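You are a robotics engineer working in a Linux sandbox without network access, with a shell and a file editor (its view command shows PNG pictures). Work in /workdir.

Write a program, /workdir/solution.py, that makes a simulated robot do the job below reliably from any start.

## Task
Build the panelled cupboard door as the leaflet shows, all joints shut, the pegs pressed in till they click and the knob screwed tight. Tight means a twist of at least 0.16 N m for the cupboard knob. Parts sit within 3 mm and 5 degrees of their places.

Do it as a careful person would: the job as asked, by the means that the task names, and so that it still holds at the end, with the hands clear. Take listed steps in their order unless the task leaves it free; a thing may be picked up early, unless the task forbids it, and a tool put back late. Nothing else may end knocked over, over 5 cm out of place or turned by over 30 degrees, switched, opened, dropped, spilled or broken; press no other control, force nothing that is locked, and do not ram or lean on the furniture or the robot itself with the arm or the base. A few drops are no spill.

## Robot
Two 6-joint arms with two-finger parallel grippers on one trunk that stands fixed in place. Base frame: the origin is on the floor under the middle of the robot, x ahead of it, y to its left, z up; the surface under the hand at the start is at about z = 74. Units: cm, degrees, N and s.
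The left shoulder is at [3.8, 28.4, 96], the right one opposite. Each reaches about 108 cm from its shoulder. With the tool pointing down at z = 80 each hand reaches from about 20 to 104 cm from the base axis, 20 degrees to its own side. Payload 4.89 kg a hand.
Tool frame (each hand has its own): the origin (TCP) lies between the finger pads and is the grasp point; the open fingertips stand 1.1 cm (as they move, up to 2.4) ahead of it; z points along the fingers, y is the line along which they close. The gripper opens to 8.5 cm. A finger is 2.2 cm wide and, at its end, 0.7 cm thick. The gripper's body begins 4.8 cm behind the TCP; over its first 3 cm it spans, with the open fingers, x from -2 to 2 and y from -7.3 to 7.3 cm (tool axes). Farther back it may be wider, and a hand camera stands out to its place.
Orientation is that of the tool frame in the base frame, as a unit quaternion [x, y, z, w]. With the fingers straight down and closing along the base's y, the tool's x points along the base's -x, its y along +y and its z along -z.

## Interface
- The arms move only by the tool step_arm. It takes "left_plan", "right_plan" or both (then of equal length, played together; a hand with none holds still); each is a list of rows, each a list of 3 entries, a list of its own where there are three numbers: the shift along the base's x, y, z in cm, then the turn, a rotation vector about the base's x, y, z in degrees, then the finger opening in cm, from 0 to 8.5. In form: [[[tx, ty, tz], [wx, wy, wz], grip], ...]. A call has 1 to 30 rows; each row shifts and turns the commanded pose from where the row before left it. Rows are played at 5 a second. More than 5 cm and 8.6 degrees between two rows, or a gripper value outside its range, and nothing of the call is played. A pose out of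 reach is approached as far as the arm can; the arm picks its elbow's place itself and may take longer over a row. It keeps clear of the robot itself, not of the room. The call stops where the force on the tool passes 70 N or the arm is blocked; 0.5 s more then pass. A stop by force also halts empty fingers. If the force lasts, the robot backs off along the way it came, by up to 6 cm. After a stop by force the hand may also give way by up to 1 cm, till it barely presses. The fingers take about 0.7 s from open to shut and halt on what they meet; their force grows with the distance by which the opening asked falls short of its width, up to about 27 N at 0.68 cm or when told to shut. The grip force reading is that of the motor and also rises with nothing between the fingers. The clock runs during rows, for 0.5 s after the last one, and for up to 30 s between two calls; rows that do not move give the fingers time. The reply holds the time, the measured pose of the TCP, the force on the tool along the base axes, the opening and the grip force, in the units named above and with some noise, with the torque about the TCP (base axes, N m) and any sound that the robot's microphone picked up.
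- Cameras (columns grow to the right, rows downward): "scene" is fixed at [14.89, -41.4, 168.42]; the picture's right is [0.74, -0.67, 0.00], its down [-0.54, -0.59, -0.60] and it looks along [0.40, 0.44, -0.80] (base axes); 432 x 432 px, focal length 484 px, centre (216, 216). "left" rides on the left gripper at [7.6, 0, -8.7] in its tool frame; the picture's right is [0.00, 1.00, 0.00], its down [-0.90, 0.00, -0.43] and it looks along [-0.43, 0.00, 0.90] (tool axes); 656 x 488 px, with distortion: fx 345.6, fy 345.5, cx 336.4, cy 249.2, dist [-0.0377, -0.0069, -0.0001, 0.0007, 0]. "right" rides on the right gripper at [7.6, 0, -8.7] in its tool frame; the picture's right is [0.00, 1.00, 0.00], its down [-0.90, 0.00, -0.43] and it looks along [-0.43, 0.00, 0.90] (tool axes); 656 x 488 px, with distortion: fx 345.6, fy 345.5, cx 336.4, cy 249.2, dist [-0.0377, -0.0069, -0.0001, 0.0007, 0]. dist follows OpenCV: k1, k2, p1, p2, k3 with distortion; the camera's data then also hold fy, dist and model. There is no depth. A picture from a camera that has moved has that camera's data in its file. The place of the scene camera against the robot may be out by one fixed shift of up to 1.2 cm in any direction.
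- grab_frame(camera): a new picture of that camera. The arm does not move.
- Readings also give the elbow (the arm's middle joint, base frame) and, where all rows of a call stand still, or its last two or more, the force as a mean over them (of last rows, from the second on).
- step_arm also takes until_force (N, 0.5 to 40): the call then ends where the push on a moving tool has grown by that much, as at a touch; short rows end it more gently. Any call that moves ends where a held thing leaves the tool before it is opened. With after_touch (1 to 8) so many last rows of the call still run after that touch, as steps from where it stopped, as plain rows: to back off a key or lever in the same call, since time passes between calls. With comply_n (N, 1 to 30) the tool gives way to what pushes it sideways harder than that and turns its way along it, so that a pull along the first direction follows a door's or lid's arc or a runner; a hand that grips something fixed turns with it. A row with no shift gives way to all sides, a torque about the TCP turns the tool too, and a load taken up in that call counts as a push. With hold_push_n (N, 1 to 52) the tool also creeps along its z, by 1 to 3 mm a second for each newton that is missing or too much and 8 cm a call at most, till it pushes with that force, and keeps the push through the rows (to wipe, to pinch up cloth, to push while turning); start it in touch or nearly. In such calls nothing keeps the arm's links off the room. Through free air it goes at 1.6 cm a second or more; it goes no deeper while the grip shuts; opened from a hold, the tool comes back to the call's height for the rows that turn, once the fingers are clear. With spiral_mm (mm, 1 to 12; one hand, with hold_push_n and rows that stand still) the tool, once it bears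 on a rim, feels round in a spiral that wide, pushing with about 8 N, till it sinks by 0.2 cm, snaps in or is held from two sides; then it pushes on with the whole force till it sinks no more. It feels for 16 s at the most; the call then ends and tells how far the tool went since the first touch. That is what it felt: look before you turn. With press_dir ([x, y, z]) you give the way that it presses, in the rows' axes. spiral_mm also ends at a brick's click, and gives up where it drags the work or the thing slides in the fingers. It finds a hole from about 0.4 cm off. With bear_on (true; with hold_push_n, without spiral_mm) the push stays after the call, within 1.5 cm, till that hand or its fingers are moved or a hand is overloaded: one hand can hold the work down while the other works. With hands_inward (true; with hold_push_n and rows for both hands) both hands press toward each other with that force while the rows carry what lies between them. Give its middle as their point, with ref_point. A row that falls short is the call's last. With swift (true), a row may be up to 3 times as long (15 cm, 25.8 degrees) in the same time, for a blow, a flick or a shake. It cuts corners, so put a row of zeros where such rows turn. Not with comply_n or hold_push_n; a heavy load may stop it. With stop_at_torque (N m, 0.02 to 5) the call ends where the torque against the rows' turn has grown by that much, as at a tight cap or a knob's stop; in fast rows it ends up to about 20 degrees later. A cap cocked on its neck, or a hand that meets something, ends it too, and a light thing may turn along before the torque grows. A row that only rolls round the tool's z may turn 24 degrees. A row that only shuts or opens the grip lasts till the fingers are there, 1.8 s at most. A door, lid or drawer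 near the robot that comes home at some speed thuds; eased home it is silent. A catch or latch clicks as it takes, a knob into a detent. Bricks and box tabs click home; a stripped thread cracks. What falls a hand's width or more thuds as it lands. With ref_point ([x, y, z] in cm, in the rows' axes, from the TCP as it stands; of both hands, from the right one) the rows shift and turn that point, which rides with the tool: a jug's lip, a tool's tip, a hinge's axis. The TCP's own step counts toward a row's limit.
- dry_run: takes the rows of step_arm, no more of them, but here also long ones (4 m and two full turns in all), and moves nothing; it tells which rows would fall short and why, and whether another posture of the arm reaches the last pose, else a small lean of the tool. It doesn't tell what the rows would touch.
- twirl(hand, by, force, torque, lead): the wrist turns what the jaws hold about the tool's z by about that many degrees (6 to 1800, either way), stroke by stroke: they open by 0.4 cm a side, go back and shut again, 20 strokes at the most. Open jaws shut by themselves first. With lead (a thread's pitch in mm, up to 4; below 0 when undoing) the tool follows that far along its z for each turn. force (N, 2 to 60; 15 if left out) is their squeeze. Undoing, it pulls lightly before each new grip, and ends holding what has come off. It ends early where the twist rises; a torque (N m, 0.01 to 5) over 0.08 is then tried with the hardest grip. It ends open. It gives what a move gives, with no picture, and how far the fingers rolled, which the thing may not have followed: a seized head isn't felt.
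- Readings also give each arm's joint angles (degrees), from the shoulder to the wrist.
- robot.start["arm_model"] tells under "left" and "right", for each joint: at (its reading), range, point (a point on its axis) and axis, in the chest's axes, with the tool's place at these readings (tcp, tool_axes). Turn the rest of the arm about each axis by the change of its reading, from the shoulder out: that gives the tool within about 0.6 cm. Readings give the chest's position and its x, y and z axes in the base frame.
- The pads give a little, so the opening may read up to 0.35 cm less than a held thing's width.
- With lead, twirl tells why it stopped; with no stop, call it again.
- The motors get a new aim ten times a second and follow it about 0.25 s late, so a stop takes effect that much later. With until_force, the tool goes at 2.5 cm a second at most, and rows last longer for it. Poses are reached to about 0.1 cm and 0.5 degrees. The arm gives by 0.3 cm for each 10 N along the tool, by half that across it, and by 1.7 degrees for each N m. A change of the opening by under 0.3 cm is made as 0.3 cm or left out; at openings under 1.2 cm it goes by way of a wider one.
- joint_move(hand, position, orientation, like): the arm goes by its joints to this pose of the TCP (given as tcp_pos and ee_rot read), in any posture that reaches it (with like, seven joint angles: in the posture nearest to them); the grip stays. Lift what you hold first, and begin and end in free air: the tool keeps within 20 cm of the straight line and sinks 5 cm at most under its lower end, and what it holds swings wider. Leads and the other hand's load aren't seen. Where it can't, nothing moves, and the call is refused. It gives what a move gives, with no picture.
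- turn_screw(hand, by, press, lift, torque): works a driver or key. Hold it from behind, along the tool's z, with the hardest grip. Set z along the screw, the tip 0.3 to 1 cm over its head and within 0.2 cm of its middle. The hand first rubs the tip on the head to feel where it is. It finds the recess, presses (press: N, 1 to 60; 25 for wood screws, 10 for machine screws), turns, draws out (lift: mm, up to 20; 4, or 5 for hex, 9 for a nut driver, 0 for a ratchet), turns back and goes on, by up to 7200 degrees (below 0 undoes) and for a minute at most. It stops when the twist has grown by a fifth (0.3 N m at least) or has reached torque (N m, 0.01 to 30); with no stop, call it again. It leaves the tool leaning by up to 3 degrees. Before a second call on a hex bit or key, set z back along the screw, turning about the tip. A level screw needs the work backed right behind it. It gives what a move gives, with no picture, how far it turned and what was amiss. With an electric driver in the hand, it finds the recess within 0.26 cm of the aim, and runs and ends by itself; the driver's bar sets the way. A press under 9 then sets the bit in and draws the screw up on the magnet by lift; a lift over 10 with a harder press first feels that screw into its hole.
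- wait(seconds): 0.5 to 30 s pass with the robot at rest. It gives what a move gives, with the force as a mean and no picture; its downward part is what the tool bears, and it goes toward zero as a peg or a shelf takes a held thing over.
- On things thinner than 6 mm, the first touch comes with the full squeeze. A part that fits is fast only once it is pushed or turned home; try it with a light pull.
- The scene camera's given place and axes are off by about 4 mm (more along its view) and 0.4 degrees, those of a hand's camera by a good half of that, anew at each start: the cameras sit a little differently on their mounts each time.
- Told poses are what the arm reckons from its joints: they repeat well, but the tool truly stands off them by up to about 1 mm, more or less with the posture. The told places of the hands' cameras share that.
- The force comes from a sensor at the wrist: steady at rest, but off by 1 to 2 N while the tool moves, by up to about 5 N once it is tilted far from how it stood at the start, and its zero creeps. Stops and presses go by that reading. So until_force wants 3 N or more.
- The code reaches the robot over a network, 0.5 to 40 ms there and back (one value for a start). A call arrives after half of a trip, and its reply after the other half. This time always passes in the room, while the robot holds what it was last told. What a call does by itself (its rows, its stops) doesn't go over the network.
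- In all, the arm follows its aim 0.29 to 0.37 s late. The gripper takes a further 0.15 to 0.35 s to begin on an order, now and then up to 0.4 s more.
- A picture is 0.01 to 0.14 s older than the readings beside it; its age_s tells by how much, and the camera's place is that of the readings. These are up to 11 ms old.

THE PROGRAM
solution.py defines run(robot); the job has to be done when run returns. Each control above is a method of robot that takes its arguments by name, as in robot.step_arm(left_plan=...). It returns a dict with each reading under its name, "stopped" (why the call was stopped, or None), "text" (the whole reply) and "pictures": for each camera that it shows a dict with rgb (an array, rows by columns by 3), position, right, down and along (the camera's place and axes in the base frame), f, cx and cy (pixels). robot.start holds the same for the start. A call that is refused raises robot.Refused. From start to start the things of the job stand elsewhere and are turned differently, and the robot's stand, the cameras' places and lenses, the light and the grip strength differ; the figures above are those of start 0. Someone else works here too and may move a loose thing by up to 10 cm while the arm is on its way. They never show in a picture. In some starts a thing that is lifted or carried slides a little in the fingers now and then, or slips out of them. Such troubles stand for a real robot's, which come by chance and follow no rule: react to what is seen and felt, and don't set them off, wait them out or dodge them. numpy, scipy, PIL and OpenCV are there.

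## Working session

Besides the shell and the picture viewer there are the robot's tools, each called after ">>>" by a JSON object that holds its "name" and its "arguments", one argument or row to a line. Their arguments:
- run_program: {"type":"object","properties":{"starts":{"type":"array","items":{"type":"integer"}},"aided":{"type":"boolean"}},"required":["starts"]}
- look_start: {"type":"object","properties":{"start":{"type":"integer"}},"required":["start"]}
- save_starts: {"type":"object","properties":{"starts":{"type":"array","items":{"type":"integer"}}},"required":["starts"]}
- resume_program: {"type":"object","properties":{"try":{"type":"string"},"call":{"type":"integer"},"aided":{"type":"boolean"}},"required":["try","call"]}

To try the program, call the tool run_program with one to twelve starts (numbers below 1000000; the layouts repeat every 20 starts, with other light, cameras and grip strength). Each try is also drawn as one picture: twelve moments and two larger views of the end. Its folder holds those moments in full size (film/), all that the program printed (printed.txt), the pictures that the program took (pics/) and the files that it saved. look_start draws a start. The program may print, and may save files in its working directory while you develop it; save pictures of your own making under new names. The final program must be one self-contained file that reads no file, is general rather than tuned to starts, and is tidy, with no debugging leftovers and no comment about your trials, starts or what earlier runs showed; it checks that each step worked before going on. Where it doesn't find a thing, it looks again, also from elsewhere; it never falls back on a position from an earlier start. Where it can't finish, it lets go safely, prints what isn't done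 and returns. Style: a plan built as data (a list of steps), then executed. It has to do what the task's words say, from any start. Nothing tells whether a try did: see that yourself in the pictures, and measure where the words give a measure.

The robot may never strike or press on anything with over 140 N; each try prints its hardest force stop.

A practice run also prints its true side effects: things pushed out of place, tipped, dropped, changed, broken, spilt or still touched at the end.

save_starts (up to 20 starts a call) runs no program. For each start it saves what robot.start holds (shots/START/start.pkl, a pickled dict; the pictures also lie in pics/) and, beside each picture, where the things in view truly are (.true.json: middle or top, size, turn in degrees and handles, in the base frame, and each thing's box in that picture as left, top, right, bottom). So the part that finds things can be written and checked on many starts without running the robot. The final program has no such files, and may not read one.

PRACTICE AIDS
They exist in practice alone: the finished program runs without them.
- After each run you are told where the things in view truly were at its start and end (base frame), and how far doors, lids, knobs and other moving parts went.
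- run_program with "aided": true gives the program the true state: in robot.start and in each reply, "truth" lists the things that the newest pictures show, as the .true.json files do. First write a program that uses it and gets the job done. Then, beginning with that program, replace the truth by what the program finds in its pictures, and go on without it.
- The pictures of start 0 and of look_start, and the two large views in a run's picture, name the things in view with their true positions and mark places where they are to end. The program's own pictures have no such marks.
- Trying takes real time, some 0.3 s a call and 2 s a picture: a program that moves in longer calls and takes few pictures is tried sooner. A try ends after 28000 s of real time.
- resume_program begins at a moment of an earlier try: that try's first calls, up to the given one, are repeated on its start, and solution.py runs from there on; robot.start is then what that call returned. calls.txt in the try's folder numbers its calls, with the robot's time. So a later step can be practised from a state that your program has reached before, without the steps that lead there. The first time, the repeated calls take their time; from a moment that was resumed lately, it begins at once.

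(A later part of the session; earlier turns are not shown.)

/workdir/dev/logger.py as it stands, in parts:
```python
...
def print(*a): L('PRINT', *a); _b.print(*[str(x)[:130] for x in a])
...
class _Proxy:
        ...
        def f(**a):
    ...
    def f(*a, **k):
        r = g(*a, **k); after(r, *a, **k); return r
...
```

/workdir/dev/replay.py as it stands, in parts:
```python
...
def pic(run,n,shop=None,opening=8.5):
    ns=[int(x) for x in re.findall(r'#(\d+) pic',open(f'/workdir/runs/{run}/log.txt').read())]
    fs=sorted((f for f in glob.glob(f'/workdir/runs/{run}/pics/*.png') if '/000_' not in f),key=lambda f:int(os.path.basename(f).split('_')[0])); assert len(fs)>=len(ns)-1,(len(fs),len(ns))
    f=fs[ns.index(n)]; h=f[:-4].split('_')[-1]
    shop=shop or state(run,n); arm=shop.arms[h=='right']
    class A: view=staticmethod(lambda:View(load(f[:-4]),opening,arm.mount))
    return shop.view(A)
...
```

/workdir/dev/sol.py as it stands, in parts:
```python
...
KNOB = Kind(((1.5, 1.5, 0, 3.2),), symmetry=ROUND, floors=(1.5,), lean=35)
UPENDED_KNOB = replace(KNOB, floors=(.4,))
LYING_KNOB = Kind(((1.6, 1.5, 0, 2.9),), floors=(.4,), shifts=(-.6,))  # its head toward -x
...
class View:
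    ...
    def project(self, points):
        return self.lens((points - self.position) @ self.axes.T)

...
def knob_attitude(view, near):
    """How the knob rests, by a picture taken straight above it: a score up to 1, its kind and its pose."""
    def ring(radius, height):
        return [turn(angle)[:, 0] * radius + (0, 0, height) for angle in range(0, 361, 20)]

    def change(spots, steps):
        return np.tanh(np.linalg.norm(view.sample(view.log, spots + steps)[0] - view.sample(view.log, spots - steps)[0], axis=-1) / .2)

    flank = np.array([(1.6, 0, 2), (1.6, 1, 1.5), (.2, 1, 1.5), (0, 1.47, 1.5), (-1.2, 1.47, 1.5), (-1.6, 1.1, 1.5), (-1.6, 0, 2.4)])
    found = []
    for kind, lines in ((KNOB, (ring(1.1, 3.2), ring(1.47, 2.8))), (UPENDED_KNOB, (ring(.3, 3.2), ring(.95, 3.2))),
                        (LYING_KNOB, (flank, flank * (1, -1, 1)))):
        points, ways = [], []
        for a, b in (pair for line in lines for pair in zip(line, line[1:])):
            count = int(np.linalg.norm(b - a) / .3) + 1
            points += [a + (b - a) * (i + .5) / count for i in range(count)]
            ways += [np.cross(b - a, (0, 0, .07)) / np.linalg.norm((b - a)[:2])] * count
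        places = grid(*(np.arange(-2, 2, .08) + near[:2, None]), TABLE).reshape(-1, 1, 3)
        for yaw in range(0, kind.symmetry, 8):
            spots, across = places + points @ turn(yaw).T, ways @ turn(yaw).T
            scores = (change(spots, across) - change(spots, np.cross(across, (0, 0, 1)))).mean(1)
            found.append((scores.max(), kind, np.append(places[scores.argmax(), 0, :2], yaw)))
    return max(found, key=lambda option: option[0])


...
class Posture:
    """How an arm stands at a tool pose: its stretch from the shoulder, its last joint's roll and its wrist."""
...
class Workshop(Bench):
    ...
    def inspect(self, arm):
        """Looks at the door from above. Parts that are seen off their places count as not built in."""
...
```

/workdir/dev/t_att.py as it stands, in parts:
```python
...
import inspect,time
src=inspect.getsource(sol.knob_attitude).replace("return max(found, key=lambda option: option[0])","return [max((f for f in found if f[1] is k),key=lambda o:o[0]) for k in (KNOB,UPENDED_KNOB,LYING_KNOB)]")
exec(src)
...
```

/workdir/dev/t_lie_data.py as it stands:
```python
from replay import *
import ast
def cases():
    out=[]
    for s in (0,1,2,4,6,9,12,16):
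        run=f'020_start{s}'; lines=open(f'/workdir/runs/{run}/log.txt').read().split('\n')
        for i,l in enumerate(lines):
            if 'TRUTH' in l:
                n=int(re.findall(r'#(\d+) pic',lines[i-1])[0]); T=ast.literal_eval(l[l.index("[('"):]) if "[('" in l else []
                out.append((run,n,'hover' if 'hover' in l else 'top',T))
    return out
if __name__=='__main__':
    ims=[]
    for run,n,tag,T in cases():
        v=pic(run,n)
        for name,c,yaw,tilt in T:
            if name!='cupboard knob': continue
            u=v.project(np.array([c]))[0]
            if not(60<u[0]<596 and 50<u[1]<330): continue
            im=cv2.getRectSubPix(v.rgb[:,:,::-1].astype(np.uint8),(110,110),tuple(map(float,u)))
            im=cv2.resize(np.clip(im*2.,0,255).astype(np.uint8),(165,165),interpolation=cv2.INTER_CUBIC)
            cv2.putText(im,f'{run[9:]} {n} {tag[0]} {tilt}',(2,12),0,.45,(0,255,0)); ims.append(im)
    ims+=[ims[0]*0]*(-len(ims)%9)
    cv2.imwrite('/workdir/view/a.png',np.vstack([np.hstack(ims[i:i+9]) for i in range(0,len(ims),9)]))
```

>>> {"name": "run_program", "arguments": {
  "starts": [0,2,5,7,11,15,18,19],
  "aided": true
}}

```text
start 0: the program ran to its end; ended at 251 s after 142 calls; force stops 0; side effects: none; picture: runs/021_start0/film.png
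truly, at the start (base frame, cm): hinge stile middle [66.2, 3.6, 75.3], turned -44.0 degrees; knob stile middle [77.8, -35.7, 75.9], turned 172.0 degrees; end rail middle [53.2, 44.4, 75.3], turned -160.0 degrees; dark middle rail middle [68.7, 46.4, 75.3], turned 14.0 degrees; end rail middle [60.1, 26.5, 75.3], turned 104.0 degrees; raised panel middle [82.0, 42.6, 75.3], turned -178.0 degrees; raised panel middle [57.3, -20.9, 75.3], turned -111.0 degrees; joint peg middle [71.5, -14.1, 76.9], turned -99.0 degrees; joint peg middle [70.9, -17.6, 76.9], turned -99.0 degrees; joint peg middle [70.3, -21.2, 76.9], turned -99.0 degrees; joint peg middle [75.1, -14.7, 76.9], turned -99.0 degrees; joint peg middle [74.5, -18.2, 76.9], turned -99.0 degrees; joint peg middle [73.9, -21.8, 76.9], turned -99.0 degrees; cupboard knob middle [91.9, -24.3, 75.6], turned -133.0 degrees; joint peg block middle [72.7, -17.9, 75.0], turned -99.0 degrees; door leaflet middle [93.7, 2.4, 87.3], turned -93.0 degrees
truly, at the end (base frame, cm): hinge stile middle [66.2, 3.6, 75.3], turned -44.0 degrees; knob stile middle [77.8, -35.7, 75.9], turned 172.0 degrees; end rail middle [53.2, 44.4, 75.3], turned -160.0 degrees; dark middle rail middle [68.7, 46.4, 75.3], turned 14.0 degrees; end rail middle [60.1, 26.5, 75.3], turned 104.0 degrees; raised panel middle [82.0, 42.6, 75.3], turned -178.0 degrees; raised panel middle [57.3, -20.9, 75.3], turned -111.0 degrees; joint peg middle [71.5, -14.1, 76.9], turned -99.0 degrees; joint peg middle [70.9, -17.6, 76.9], turned -99.0 degrees; joint peg middle [70.3, -21.2, 76.9], turned -99.0 degrees; joint peg middle [75.1, -14.7, 76.9], turned -99.0 degrees; joint peg middle [74.5, -18.2, 76.9], turned -99.0 degrees; joint peg middle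 [73.9, -21.8, 76.9], turned -99.0 degrees; cupboard knob middle [51.4, -38.1, 75.6], turned 175.0 degrees
The door is built.

start 2: the program ran to its end; ended at 248 s after 141 calls; force stops 0; side effects: none; picture: runs/021_start2/film.png
truly, at the start (base frame, cm): hinge stile middle [68.0, -0.1, 75.3], turned -91.0 degrees; knob stile middle [57.0, -43.2, 75.9], turned -178.0 degrees; end rail middle [53.5, 2.8, 75.3], turned 144.0 degrees; dark middle rail middle [46.0, 22.6, 75.3], turned 33.0 degrees; end rail middle [48.7, 43.6, 75.3], turned -104.0 degrees; raised panel middle [80.0, 38.8, 75.3], turned -68.0 degrees; raised panel middle [49.2, -24.0, 75.3], turned -81.0 degrees; joint peg middle [69.0, -22.3, 76.9], turned -113.0 degrees; joint peg middle [67.5, -25.6, 76.9], turned -113.0 degrees; joint peg middle [66.1, -28.9, 76.9], turned -113.0 degrees; joint peg middle [72.3, -23.7, 76.9], turned -113.0 degrees; joint peg middle [70.9, -27.0, 76.9], turned -113.0 degrees; joint peg middle [69.4, -30.3, 76.9], turned -113.0 degrees; cupboard knob middle [46.2, -9.6, 75.6], turned 9.0 degrees; joint peg block middle [69.2, -26.3, 75.0], turned -113.0 degrees; door leaflet middle [84.6, 3.1, 87.3], turned -90.0 degrees
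truly, at the end (base frame, cm): hinge stile middle [68.0, -0.1, 75.3], turned -91.0 degrees; knob stile middle [57.0, -43.2, 75.9], turned -178.0 degrees; end rail middle [53.5, 2.8, 75.3], turned 144.0 degrees; dark middle rail middle [46.0, 22.6, 75.3], turned 33.0 degrees; end rail middle [48.7, 43.6, 75.3], turned -104.0 degrees; raised panel middle [80.0, 38.8, 75.3], turned -68.0 degrees; raised panel middle [49.2, -24.0, 75.3], turned -81.0 degrees; joint peg middle [69.0, -22.3, 76.9], turned -113.0 degrees; joint peg middle [67.5, -25.6, 76.9], turned -113.0 degrees; joint peg middle [66.1, -28.9, 76.9], turned -113.0 degrees; joint peg middle [72.3, -23.7, 76.9], turned -113.0 degrees; joint peg middle [70.9, -27.0, 76.9], turned -113.0 degrees; joint peg middle [69.4, -30.3, 76.9], turned -113.0 degrees; cupboard knob middle [60.7, -23.8, 75.6], turned -10.0 degrees; joint peg block middle [69.2, -26.3, 75.0], turned -113.0 degrees
The door is built.

start 5: the program ran to its end; ended at 157 s after 106 calls; force stops 0; side effects: door knob is still touched; picture: runs/021_start5/film.png
truly, at the start (base frame, cm): hinge stile middle [69.4, -3.0, 75.3], turned -90.0 degrees; knob stile middle [62.3, -44.6, 75.9], turned -174.0 degrees; end rail middle [50.8, 10.2, 75.3], turned 52.0 degrees; dark middle rail middle [55.9, 30.0, 75.3], turned -89.0 degrees; end rail middle [49.7, 38.8, 75.3], turned 74.0 degrees; raised panel middle [54.9, -8.6, 75.3], turned 57.0 degrees; raised panel middle [47.0, -27.6, 75.3], turned 166.0 degrees; joint peg middle [57.3, -29.4, 76.9], turned -55.0 degrees; joint peg middle [59.4, -32.3, 76.9], turned -55.0 degrees; joint peg middle [61.4, -35.3, 76.9], turned -55.0 degrees; joint peg middle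 [60.3, -27.3, 76.9], turned -55.0 degrees; joint peg middle [62.4, -30.3, 76.9], turned -55.0 degrees; joint peg middle [64.4, -33.2, 76.9], turned -55.0 degrees; cupboard knob middle [75.6, -28.5, 75.6], turned -130.0 degrees; joint peg block middle [60.9, -31.3, 75.0], turned -55.0 degrees; door leaflet middle [83.9, -3.0, 87.3], turned -90.0 degrees
truly, at the end (base frame, cm): hinge stile middle [69.4, -3.0, 75.3], turned -90.0 degrees; knob stile middle [62.3, -44.6, 75.9], turned -174.0 degrees; end rail middle [50.8, 10.2, 75.3], turned 52.0 degrees; dark middle rail middle [55.9, 30.0, 75.3], turned -89.0 degrees; end rail middle [49.7, 38.8, 75.3], turned 74.0 degrees; raised panel middle [54.9, -8.6, 75.3], turned 57.0 degrees; raised panel middle [47.0, -27.6, 75.3], turned 166.0 degrees; joint peg middle [57.3, -29.4, 76.9], turned -55.0 degrees; joint peg middle [59.4, -32.3, 76.9], turned -55.0 degrees; joint peg middle [61.4, -35.3, 76.9], turned -55.0 degrees; joint peg middle [60.3, -27.3, 76.9], turned -55.0 degrees; joint peg middle [62.4, -30.3, 76.9], turned -55.0 degrees; joint peg middle [64.4, -33.2, 76.9], turned -55.0 degrees; cupboard knob middle [50.0, -37.6, 85.1], turned 65.0 degrees; joint peg block middle [60.9, -31.3, 75.0], turned -55.0 degrees
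upset: the right hand stays 3.8 cm short of its aim
upset: the right hand stays 5.0 cm short of its aim
upset: the right hand stays 5.1 cm short of its aim
upset: the right hand stays 5.1 cm short of its aim
upset: the right hand stays 5.1 cm short of its aim
upset: the right hand stays 5.1 cm short of its aim
standing clear: the right hand stays 5.1 cm short of its aim
Not done: upset, exp

start 7: the program ran to its end; ended at 243 s after 138 calls; force stops 0; side effects: none; picture: runs/021_start7/film.png
truly, at the start (base frame, cm): hinge stile middle [82.1, 4.9, 75.3], turned -91.0 degrees; knob stile middle [71.3, -42.8, 75.9], turned -176.0 degrees; end rail middle [73.9, 36.5, 75.3], turned -83.0 degrees; dark middle rail middle [65.9, 26.6, 75.3], turned 68.0 degrees; end rail middle [67.3, 9.1, 75.3], turned 51.0 degrees; raised panel middle [93.9, 40.4, 75.3], turned 175.0 degrees; raised panel middle [66.0, -27.9, 75.3], turned -15.0 degrees; joint peg middle [79.3, -16.3, 76.9], turned -84.0 degrees; joint peg middle [79.7, -19.9, 76.9], turned -84.0 degrees; joint peg middle [80.1, -23.5, 76.9], turned -84.0 degrees; joint peg middle [82.9, -15.9, 76.9], turned -84.0 degrees; joint peg middle [83.3, -19.5, 76.9], turned -84.0 degrees; joint peg middle [83.6, -23.1, 76.9], turned -84.0 degrees; cupboard knob middle [71.2, -2.4, 75.6], turned 166.0 degrees; joint peg block middle [81.5, -19.7, 75.0], turned -84.0 degrees
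truly, at the end (base frame, cm): hinge stile middle [82.1, 4.9, 75.3], turned -91.0 degrees; knob stile middle [71.3, -42.8, 75.9], turned -176.0 degrees; end rail middle [73.9, 36.5, 75.3], turned -83.0 degrees; dark middle rail middle [65.9, 26.6, 75.3], turned 68.0 degrees; end rail middle [67.3, 9.1, 75.3], turned 51.0 degrees; raised panel middle [93.9, 40.4, 75.3], turned 175.0 degrees; raised panel middle [66.0, -27.9, 75.3], turned -15.0 degrees; joint peg middle [79.3, -16.3, 76.9], turned -84.0 degrees; joint peg middle [79.7, -19.9, 76.9], turned -84.0 degrees; joint peg middle [82.9, -15.9, 76.9], turned -84.0 degrees; cupboard knob middle [57.7, -20.8, 75.6], turned 155.0 degrees
The door is built.

start 11: the program ran to its end; ended at 195 s after 115 calls; force stops 0; side effects: none; picture: runs/021_start11/film.png
truly, at the start (base frame, cm): hinge stile middle [73.3, -8.2, 75.3], turned -94.0 degrees; knob stile middle [61.1, -47.3, 75.9], turned 176.0 degrees; end rail middle [52.6, 18.0, 75.3], turned 101.0 degrees; dark middle rail middle [51.9, 31.2, 75.3], turned -70.0 degrees; end rail middle [51.9, 4.4, 75.3], turned 56.0 degrees; raised panel middle [74.0, 24.6, 75.3], turned 49.0 degrees; raised panel middle [53.2, -36.2, 75.3], turned -86.0 degrees; joint peg middle [66.1, -32.5, 76.9], turned -84.0 degrees; joint peg middle [66.5, -36.1, 76.9], turned -84.0 degrees; joint peg middle [66.8, -39.7, 76.9], turned -84.0 degrees; joint peg middle [69.7, -32.1, 76.9], turned -84.0 degrees; joint peg middle [70.0, -35.7, 76.9], turned -84.0 degrees; joint peg middle [70.4, -39.3, 76.9], turned -84.0 degrees; cupboard knob middle [65.5, -10.3, 75.6], turned 18.0 degrees; joint peg block middle [68.3, -35.9, 75.0], turned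 -84.0 degrees
truly, at the end (base frame, cm): hinge stile middle [73.3, -8.2, 75.3], turned -94.0 degrees; knob stile middle [61.1, -47.3, 75.9], turned 176.0 degrees; end rail middle [52.6, 18.0, 75.3], turned 101.0 degrees; dark middle rail middle [49.5, 36.6, 75.3], turned -72.0 degrees; end rail middle [51.9, 4.4, 75.3], turned 56.0 degrees; raised panel middle [74.0, 24.6, 75.3], turned 49.0 degrees; raised panel middle [53.2, -36.2, 75.3], turned -86.0 degrees; joint peg middle [66.1, -32.5, 76.9], turned -84.0 degrees; joint peg middle [66.5, -36.1, 76.9], turned -84.0 degrees; joint peg middle [66.8, -39.7, 76.9], turned -84.0 degrees; joint peg middle [69.7, -32.1, 76.9], turned -84.0 degrees; joint peg middle [70.0, -35.7, 76.9], turned -84.0 degrees; joint peg middle [70.4, -39.3, 76.9], turned -84.0 degrees; cupboard knob middle [52.2, -53.6, 75.6], turned 155.0 degrees; joint peg block middle [68.3, -35.9, 75.0], turned -84.0 degrees
The door is built.

start 15: the program ran to its end; ended at 185 s after 105 calls; force stops 0; side effects: none; picture: runs/021_start15/film.png
truly, at the start (base frame, cm): hinge stile middle [80.8, 5.5, 75.3], turned 86.0 degrees; knob stile middle [74.3, -35.0, 75.9], turned 9.0 degrees; end rail middle [64.5, -3.4, 75.3], turned -135.0 degrees; dark middle rail middle [70.0, 35.8, 75.3], turned -93.0 degrees; end rail middle [64.9, 16.1, 75.3], turned 166.0 degrees; raised panel middle [74.1, 47.6, 75.3], turned 66.0 degrees; raised panel middle [63.1, -18.1, 75.3], turned 86.0 degrees; joint peg middle [82.4, -17.4, 76.9], turned -91.0 degrees; joint peg middle [82.3, -21.0, 76.9], turned -91.0 degrees; joint peg middle [82.3, -24.6, 76.9], turned -91.0 degrees; joint peg middle [86.0, -17.5, 76.9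], turned -91.0 degrees; joint peg middle [85.9, -21.1, 76.9], turned -91.0 degrees; joint peg middle [85.9, -24.7, 76.9], turned -91.0 degrees; cupboard knob middle [102.9, -20.2, 75.6], turned 165.0 degrees; joint peg block middle [84.1, -21.0, 75.0], turned -91.0 degrees
truly, at the end (base frame, cm): hinge stile middle [80.8, 5.5, 75.3], turned 86.0 degrees; knob stile middle [74.3, -35.0, 75.9], turned 9.0 degrees; end rail middle [64.5, -3.4, 75.3], turned -135.0 degrees; dark middle rail middle [70.0, 35.8, 75.3], turned -93.0 degrees; end rail middle [64.9, 16.1, 75.3], turned 166.0 degrees; raised panel middle [74.1, 47.6, 75.3], turned 66.0 degrees; raised panel middle [63.1, -18.1, 75.3], turned 86.0 degrees; joint peg middle [82.4, -17.4, 76.9], turned -91.0 degrees; joint peg middle [82.3, -21.0, 76.9], turned -91.0 degrees; joint peg middle [82.3, -24.6, 76.9], turned -91.0 degrees; joint peg middle [86.0, -17.5, 76.9], turned -91.0 degrees; joint peg middle [85.9, -21.1, 76.9], turned -91.0 degrees; joint peg middle [85.9, -24.7, 76.9], turned -91.0 degrees; cupboard knob middle [65.0, -28.0, 75.6], turned -53.0 degrees
The door is built.

start 18: the program ran to its end; ended at 246 s after 140 calls; force stops 0; side effects: none; picture: runs/021_start18/film.png
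truly, at the start (base frame, cm): hinge stile middle [56.5, -0.2, 75.3], turned -125.0 degrees; knob stile middle [67.8, -42.3, 75.9], turned 176.0 degrees; end rail middle [61.6, 21.1, 75.3], turned 106.0 degrees; dark middle rail middle [46.9, 29.9, 75.3], turned 169.0 degrees; end rail middle [55.7, 46.3, 75.3], turned -80.0 degrees; raised panel middle [77.8, 36.1, 75.3], turned 128.0 degrees; raised panel middle [53.1, -28.4, 75.3], turned 31.0 degrees; joint peg middle [73.1, -25.0, 76.9], turned -125.0 degrees; joint peg middle [71.0, -28.0, 76.9], turned -125.0 degrees; joint peg middle [68.9, -30.9, 76.9], turned -125.0 degrees; joint peg middle [76.0, -27.1, 76.9], turned -125.0 degrees; joint peg middle [73.9, -30.1, 76.9], turned -125.0 degrees; joint peg middle [71.8, -33.0, 76.9], turned -125.0 degrees; cupboard knob middle [83.3, -29.4, 75.6], turned -149.0 degrees; joint peg block middle [72.4, -29.0, 75.0], turned -125.0 degrees; door leaflet middle [88.9, 2.0, 87.3], turned -90.0 degrees
truly, at the end (base frame, cm): hinge stile middle [56.5, -0.2, 75.3], turned -125.0 degrees; knob stile middle [67.8, -42.3, 75.9], turned 176.0 degrees; end rail middle [61.6, 21.1, 75.3], turned 106.0 degrees; dark middle rail middle [46.9, 29.9, 75.3], turned 169.0 degrees; end rail middle [55.7, 46.3, 75.3], turned -80.0 degrees; raised panel middle [77.8, 36.1, 75.3], turned 128.0 degrees; raised panel middle [53.1, -28.4, 75.3], turned 31.0 degrees; joint peg middle [73.1, -25.0, 76.9], turned -125.0 degrees; joint peg middle [71.0, -28.0, 76.9], turned -125.0 degrees; joint peg middle [68.9, -30.9, 76.9], turned -125.0 degrees; cupboard knob middle [61.4, -20.4, 75.6], turned -86.0 degrees; joint peg block middle [72.4, -29.0, 75.0], turned -125.0 degrees
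The door is built.

start 19: the program ran to its end; ended at 214 s after 121 calls; force stops 0; side effects: none; picture: runs/021_start19/film.png
truly, at the start (base frame, cm): hinge stile middle [89.4, -8.0, 75.3], turned -90.0 degrees; knob stile middle [81.2, -49.8, 75.9], turned -167.0 degrees; end rail middle [81.4, -6.7, 75.3], turned -12.0 degrees; dark middle rail middle [68.0, -1.9, 75.3], turned -147.0 degrees; end rail middle [72.1, 33.9, 75.3], turned -97.0 degrees; raised panel middle [76.7, 17.2, 75.3], turned -36.0 degrees; raised panel middle [67.6, -24.6, 75.3], turned -5.0 degrees; joint peg middle [82.8, -30.9, 76.9], turned -116.0 degrees; joint peg middle [81.2, -34.1, 76.9], turned -116.0 degrees; joint peg middle [79.6, -37.3, 76.9], turned -116.0 degrees; joint peg middle [86.0, -32.5, 76.9], turned -116.0 degrees; joint peg middle [84.4, -35.7, 76.9], turned -116.0 degrees; joint peg middle [82.9, -38.9, 76.9], turned -116.0 degrees; cupboard knob middle [104.8, -35.6, 75.6], turned -167.0 degrees; joint peg block middle [82.8, -34.9, 75.0], turned -116.0 degrees
truly, at the end (base frame, cm): hinge stile middle [89.4, -8.0, 75.3], turned -90.0 degrees; knob stile middle [81.2, -49.8, 75.9], turned -167.0 degrees; end rail middle [81.4, -6.7, 75.3], turned -12.0 degrees; dark middle rail middle [68.0, -1.9, 75.3], turned -147.0 degrees; end rail middle [72.1, 33.9, 75.3], turned -97.0 degrees; raised panel middle [76.7, 17.2, 75.3], turned -36.0 degrees; raised panel middle [67.6, -24.6, 75.3], turned -5.0 degrees; joint peg middle [82.8, -30.9, 76.9], turned -116.0 degrees; joint peg middle [81.2, -34.1, 76.9], turned -116.0 degrees; joint peg middle [79.6, -37.3, 76.9], turned -116.0 degrees; joint peg middle [86.0, -32.5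, 76.9], turned -116.0 degrees; joint peg middle [84.4, -35.7, 76.9], turned -116.0 degrees; joint peg middle [82.9, -38.9, 76.9], turned -116.0 degrees; cupboard knob middle [60.8, -36.5, 75.6], turned -42.0 degrees
The door is built.
```

```bash
cd /workdir && for s in 0 2 7 11 15 18 19; do echo "== $s"; sed -n '/STEP upset/,$p' runs/021_start$s/log.txt | grep -E 'attitude|PRINT|[0-9] knob \[' | cut -c1-120; done; echo; sed -n '/STEP upset/,$p' runs/021_start5/log.txt | cut -c1-150 | head -24;  sed -n '/STEP upset/,$p' runs/021_start11/log.txt | grep -v -E 'pic|survey' | cut -c1-130 | head -34; sed -n '/first look/,/STEP upset/p' runs/021_start11/log.txt | grep 'dark'
```

```text
== 0
 114.5 attitude 0.53 up [91.89, -24.14, 8.0] err [-0.01, 0.16] -0.0 tilt 0
 189.2 knob [51.58, -38.17, 0.0] 0.5856180557352992 err [0.08, 0.13] 0.0 tilt 180
 196.7 attitude 0.64 upended [51.42, -38.25, 0.0] err [-0.08, 0.05] 0.0 tilt 180
 221.3 attitude 0.45 lying [51.41, -38.17, 344.0] err [0.01, 0.03] 0.0 tilt 90
 245.7 attitude 0.57 up [51.33, -38.01, 8.0] err [-0.07, 0.09] 0.0 tilt 0
 251.0 PRINT The door is built.
== 2
 112.7 attitude 0.59 up [46.18, -9.68, 0.0] err [-0.02, -0.08] -0.0 tilt 0
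 179.8 knob [60.57, -22.85, 0.0] 0.483970425515941 err [-0.13, 0.85] 0.0 tilt 180
 187.7 attitude 0.49 upended [60.65, -23.73, 8.0] err [-0.05, -0.03] 0.0 tilt 180
 214.4 attitude 0.42 lying [60.51, -23.6, 88.0] err [-0.09, 0.0] 0.0 tilt 90
 242.8 attitude 0.59 up [60.59, -23.76, 0.0] err [-0.11, 0.04] 0.0 tilt 0
 248.5 PRINT The door is built.
== 7
 114.0 attitude 0.53 up [71.23, -2.4, 0.0] err [0.03, 0.0] 0.0 tilt 0
 177.8 knob [57.92, -20.75, 0.0] 0.5335183115492222 err [0.12, 0.05] 0.0 tilt 180
 185.8 attitude 0.62 upended [57.76, -20.91, 8.0] err [-0.04, -0.11] 0.0 tilt 180
 212.0 attitude 0.43 lying [57.59, -20.84, 72.0] err [-0.01, -0.04] 0.0 tilt 90
 237.8 attitude 0.51 up [57.67, -20.76, 0.0] err [-0.03, 0.04] 0.0 tilt 0
 243.5 PRINT The door is built.
== 11
 114.3 attitude 0.57 up [65.4, -10.28, 8.0] err [-0.1, 0.02] -0.0 tilt 0
 182.8 knob [52.02, -52.65, 0.0] 0.5055886811261946 err [-0.18, 0.95] 0.0 tilt 180
 190.1 attitude 0.53 up [52.1, -53.45, 0.0] err [-0.1, 0.15] 0.0 tilt 180
 194.8 PRINT The door is built.
== 15
 116.9 attitude 0.59 up [102.96, -20.31, 8.0] err [0.06, -0.11] 0.0 tilt 0
 171.6 knob [65.12, -28.0, 0.0] 0.7237382923493887 err [0.12, 0.0] 0.0 tilt 0
 179.8 attitude 0.55 up [65.04, -28.0, 0.0] err [0.04, 0.0] 0.0 tilt 0
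 185.3 PRINT The door is built.
== 18
 113.7 attitude 0.52 up [83.17, -29.3, 0.0] err [-0.13, 0.1] -0.0 tilt 0
 178.9 knob [59.83, -20.1, 0.0] 0.5429490806461982 err [-0.17, 0.3] 0.0 tilt 180
 187.1 attitude 0.54 upended [59.91, -20.26, 0.0] err [-0.09, 0.14] 0.0 tilt 180
 213.0 attitude 0.32 lying [60.47, -20.1, 40.0] err [0.27, 0.4] 0.0 tilt 90
 240.2 attitude 0.54 up [61.25, -20.26, 8.0] err [-0.15, 0.14] -0.0 tilt 0
 246.2 PRINT The door is built.
== 19
 115.4 attitude 0.56 up [104.72, -35.5, 8.0] err [-0.08, 0.1] -0.0 tilt 0
 172.8 knob [60.42, -39.65, 0.0] 0.5452710827409821 err [-0.18, 0.05] 0.0 tilt 90
 180.5 attitude 0.41 lying [60.66, -39.73, 72.0] err [0.06, -0.03] 0.0 tilt 90
 208.8 attitude 0.61 up [60.75, -36.58, 8.0] err [-0.05, -0.08] 0.0 tilt 0
 214.5 PRINT The door is built.

 106.9 STEP upset
 110.7   #70 look_down l p[50.05, 51.97, 103.98] y0.2 l-0.3 F[0.1, -0.3, 0.1] g8.5   
 114.0   #71 look_down r p[79.63, -24.57, 85.14] y45.2 l9.9 F[-0.4, 0.7, -1.9] g8.5   
 114.0   #72 pic right
 114.0 attitude 0.49 up [75.54, -28.52, 0.0] err [-0.06, -0.02] -0.0 tilt 0
 117.2   #73 tip_knob r p[75.12, -28.94, 83.49] y45.1 l19.9 F[0.1, 1.2, -2.4] g4.65   
 118.3   #74 grasp r p[75.11, -28.96, 82.01] y44.5 l20.3 F[0.6, 0.8, -2.0] g4.65   
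 121.2   #75 grasp r p[75.12, -28.95, 76.9] y45.1 l19.8 F[0.7, 1.5, -1.3] g4.65 {'until_force': 6}  
 123.3   #76 grasp r p[75.11, -28.95, 76.9] y45.1 l19.8 F[0.5, 1.4, -1.4] g2.97   
 123.3 grasped knob right 0 0 20 0.4 1.6
 125.3   #77 tip_knob r p[75.14, -28.98, 89.98] y45.1 l20.2 F[0.3, 1.5, -3.3] g2.97   
 131.6   #78 lower r p[49.09, -38.3, 83.45] y-140.8 l-60.0 F[1.6, 4.1, -5.9] g2.97   
 132.5   #79 lower r p[49.1, -38.3, 83.42] y-140.8 l-59.9 F[1.5, 4.2, -5.9] g2.97   
 133.4   #80 lower r p[49.1, -38.3, 83.43] y-140.8 l-59.9 F[1.6, 4.4, -6.0] g2.97   
 134.3   #81 lower r p[49.1, -38.3, 83.43] y-140.8 l-59.9 F[1.4, 4.2, -5.9] g2.97   
 134.3 PRINT upset: the right hand stays 3.8 cm short of its aim
 135.1   #82 secure r p[49.11, -38.29, 84.17] y-140.8 l-59.9 F[1.0, 4.1, -5.7] g2.97   
 136.2   #83 secure r p[49.09, -38.3, 85.95] y-140.8 l-59.8 F[1.8, 4.5, -6.3] g2.97   
 137.1   #84 lower r p[49.09, -38.29, 85.95] y-140.8 l-59.8 F[1.9, 4.3, -6.3] g2.97   
 138.0   #85 lower r p[49.09, -38.29, 85.95] y-140.8 l-59.8 F[2.1, 4.6, -6.2] g2.97   
 138.8   #86 lower r p[49.09, -38.29, 85.95] y-140.8 l-59.8 F[1.9, 4.6, -6.2] g2.97   
 138.8 PRINT upset: the right hand stays 5.0 cm short of its aim
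 139.9   #87 secure r p[49.04, -38.28, 86.07] y-140.7 l-60.0 F[1.0, 5.1, -5.7] g2.97   
 140.8   #88 lower r p[49.05, -38.28, 86.06] y-140.7 l-60.0 F[1.0, 5.0, -5.6] g2.97   
 106.4 STEP upset
 110.8   #70 look_down l p[49.96, 51.98, 104.01] y-0.1 l-0.2 F[-0.2, -0.1, 0.0] g8.51   
 114.3   #71 look_down r p[72.51, -10.18, 83.99] y-0.1 l0.0 F[-0.6, 0.0, 0.5] g8.51   
 114.3 attitude 0.57 up [65.4, -10.28, 8.0] err [-0.1, 0.02] -0.0 tilt 0
 118.1   #73 tip_knob r p[64.84, -10.6, 83.54] y23.1 l20.0 F[0.0, 0.4, 0.5] g4.64   
 119.2   #74 grasp r p[64.8, -10.47, 81.94] y23.0 l19.9 F[0.2, 0.4, 1.1] g4.64   
 120.3   #75 grasp r p[64.86, -10.57, 81.94] y22.9 l20.4 F[0.0, 0.4, 1.0] g4.64   
 123.0   #76 grasp r p[64.91, -10.47, 77.01] y23.4 l19.9 F[0.0, 0.5, 1.1] g4.64 {'until_force': 6}  
 125.1   #77 grasp r p[64.91, -10.47, 77.01] y23.4 l19.9 F[-0.2, 0.9, 1.2] g2.94   
 125.1 grasped knob right 0 0 20 0.4 1.6
 127.0   #78 tip_knob r p[64.83, -10.52, 89.93] y22.9 l19.8 F[-0.8, -0.3, 0.3] g2.94   
 131.1   #79 lower r p[55.07, -54.4, 82.56] y-29.9 l-69.7 F[-1.8, 0.4, -0.9] g2.94   
 134.0   #80 lower r p[55.08, -54.29, 77.08] y-29.9 l-70.0 F[-1.8, 0.3, -1.5] g2.94 {'until_force': 5}  
 136.0   #81 lower r p[55.1, -54.3, 76.15] y-29.8 l-69.9 F[-1.2, 0.5, -1.3] g2.94 {'until_force': 4} stopped in row 7 (right hand)
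 137.7   #82 let_go r p[55.09, -54.3, 76.15] y-29.8 l-70.0 F[-1.4, 1.1, -1.6] g3.49   
 139.0   #83 let_go r p[55.08, -54.25, 82.68] y-29.8 l-70.2 F[-1.9, 0.1, -1.9] g3.49   
 142.8   #84 tip_knob r p[52.64, -52.93, 83.43] y-29.6 l20.1 F[0.8, 0.2, 0.6] g4.61   
 143.8   #85 grasp r p[52.6, -52.93, 81.98] y-30.1 l20.1 F[0.6, 0.3, 1.1] g4.61   
 146.7   #86 grasp r p[52.62, -52.93, 77.03] y-30.1 l20.1 F[0.3, 0.4, 0.6] g4.61 {'until_force': 6}  
 148.9   #87 grasp r p[52.61, -52.92, 77.03] y-30.1 l20.1 F[0.4, 0.6, 0.7] g2.94   
 148.9 grasped knob right -0.6 0 20 0.4 1.6
 150.8   #88 tip_knob r p[52.61, -52.91, 90.0] y-30.1 l20.1 F[0.4, 0.2, 0.5] g2.94   
 154.3   #89 lower r p[53.67, -54.36, 83.25] y-30.2 l-70.5 F[-1.4, 0.1, -1.7] g2.94   
 157.2   #90 lower r p[53.56, -54.33, 77.76] y-29.7 l-69.8 F[-1.6, 0.9, -1.1] g2.94 {'until_force': 5}  
 158.8   #91 lower r p[53.57, -54.34, 77.12] y-29.7 l-69.8 F[-1.7, 0.4, 0.1] g2.94 {'until_force': 4} stopped in row 6 (right hand
 160.1   #92 let_go r p[53.57, -54.35, 77.13] y-30.2 l-69.9 F[-1.7, 0.2, -1.1] g3.52   
 161.4   #93 let_go r p[53.56, -54.35, 83.64] y-30.2 l-69.8 F[-1.3, 0.0, -1.6] g3.52   
 182.8 measure hinge stile [73.29, -8.24, 85.58] -> [73.31, -8.2, 85.79] q0.87 err [0.01, 0.0] -0.2 tilt 0
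 182.8 measure knob stile [61.09, -47.37, -4.27] -> [61.09, -47.35, -4.26] q0.83 err [-0.01, -0.05] -0.3 tilt 0
 182.8 measure panel [53.15, -36.31, 4.32] -> [53.14, -36.26, 4.26] q0.97 err [-0.06, -0.06] 0.3 tilt 0
 182.8 measure panel [73.91, 24.57, 138.91] -> [73.91, 24.61, 139.06] q0.86 err [-0.09, 0.01] 0.1 tilt 0
 182.8 measure peg block [68.27, -35.99, -84.18] -> [68.28, -35.94, -84.09] q0.97 err [-0.02, -0.04] -0.1 tilt 0
 182.8 measure dark rail [49.42, 36.6, 18.25] -> [49.4, 36.6, 18.25] q0.81 err [-0.1, 0.0] 0.3 tilt 0
 182.8 measure end rail [51.96, 4.42, 146.04] -> [51.88, 4.41, 145.8] q0.86 err [-0.02, 0.01] -0.2 tilt 0
  25.6 found dark rail [51.93, 30.84, 19.98] err [0.03, -0.36] -0.0 tilt 0
 106.4 measure dark rail [51.93, 30.84, 19.98] -> None q0.08 
 106.4 found dark rail [49.42, 36.6, 18.25] err [-0.08, -0.0] 0.2 tilt 0
```

```bash
cd /workdir/dev && cat > t_att2.py <<'E'
from t_lie_data import *
import inspect,time
src=inspect.getsource(sol.knob_attitude).replace("return max(found, key=lambda option: option[0])","return [max((f for f in found if f[1] is k),key=lambda o:o[0]) for k in (KNOB,UPENDED_KNOB,LYING_KNOB)]")
exec(src)
C=[]
for run,n,tag,T in cases():
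    for name,c,yaw,tilt in T:
        if name=='cupboard knob' and tag=='top': C.append((run,n,np.array(c[:2]),tilt))
for run in sorted(glob.glob('/workdir/runs/02[1-9]_*')):
    L=open(run+'/log.txt').read().split('\n')
    for i,l in enumerate(L):
        m=re.search(r'attitude .* (\[.*\]) err (\[.*\]) .* tilt (\d+)',l)
        if m: C.append((os.path.basename(run),int(re.findall(r'#(\d+) pic',L[i-1])[0]),np.array(eval(m[1]))[:2]-eval(m[2]),int(m[3])))
R={}; ims=[]
for run,n,c,tilt in C:
    v=pic(run,n)
    if np.hypot(*(v.position[:2]-c))>7: continue
    r=knob_attitude(v,np.append(c+(.43,-.61),0)); sc=np.array([x[0] for x in r]); k=0 if tilt<10 else 1 if tilt>170 else 2
    R.setdefault(k,[]).append((sc[k]-np.delete(sc,k).max(),run[2]+run[9:],n,sc,np.hypot(*(r[k][2][:2]-c))))
    if R[k][-1][0]<.05:
        u=v.project(np.array([[*c,75.6]]))[0]; ims.append(cv2.resize(np.clip(cv2.getRectSubPix(v.rgb[:,:,::-1].astype(np.uint8),(110,110),tuple(map(float,u)))*2.,0,255).astype(np.uint8),(220,220)))
for k in R:
    print(k,len(R[k]),'min score',min(x[3][k] for x in R[k]).round(2),'max err',max(x[4] for x in R[k]).round(2))
    for x in sorted(R[k],key=lambda x:x[0])[:4]: print('  ',x[1],x[2],x[3],round(x[4],2))
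if ims: cv2.imwrite('/workdir/view/a.png',np.hstack(ims))
E
OMP_NUM_THREADS=1 python3 t_att2.py; python3 - <<'E'
from sol import *
for t in ((49,-38.3,83.4,-140.8,-70),(49,-38.3,83.4,-140.8,-60),(55,-54.4,82.5,-30,-70),(61,-23,77,90,-70)):
    p=Posture(-1,np.array(t)); print(t,round(p.stretch),round(p.roll),p.spheres.round(0)[:,:3].tolist())
E
```

```text
2 22 min score 0.09 max err 3.35
   06 100 [0.3  0.28 0.33] 0.07
   04 123 [0.05 0.04 0.09] 1.09
   118 126 [0.22 0.26 0.32] 0.51
   02 100 [0.23 0.29 0.37] 0.14
0 25 min score 0.48 max err 0.17
   15 72 [0.48 0.2  0.31] 0.07
   17 136 [0.51 0.21 0.33] 0.07
   118 138 [0.51 0.2  0.31] 0.17
   016 72 [0.52 0.2  0.31] 0.11
1 12 min score 0.22 max err 1.42
   012 99 [0.21 0.22 0.33] 1.42
   111 113 [0.52 0.51 0.28] 0.04
   12 114 [0.42 0.45 0.27] 0.07
   10 116 [0.56 0.61 0.3 ] 0.12
(49, -38.3, 83.4, -140.8, -70) 15 -87 [[31.0, -53.0, 92.0], [25.0, -45.0, 92.0], [15.0, -53.0, 92.0]]
(49, -38.3, 83.4, -140.8, -60) 15 -96 [[33.0, -52.0, 96.0], [26.0, -44.0, 95.0], [16.0, -53.0, 95.0]]
(55, -54.4, 82.5, -30, -70) 68 0 [[75.0, -66.0, 91.0], [72.0, -64.0, 100.0], [65.0, -76.0, 100.0]]
(61, -23, 77, 90, -70) 61 35 [[61.0, -0.0, 85.0], [55.0, -3.0, 93.0], [61.0, -15.0, 93.0]]
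```

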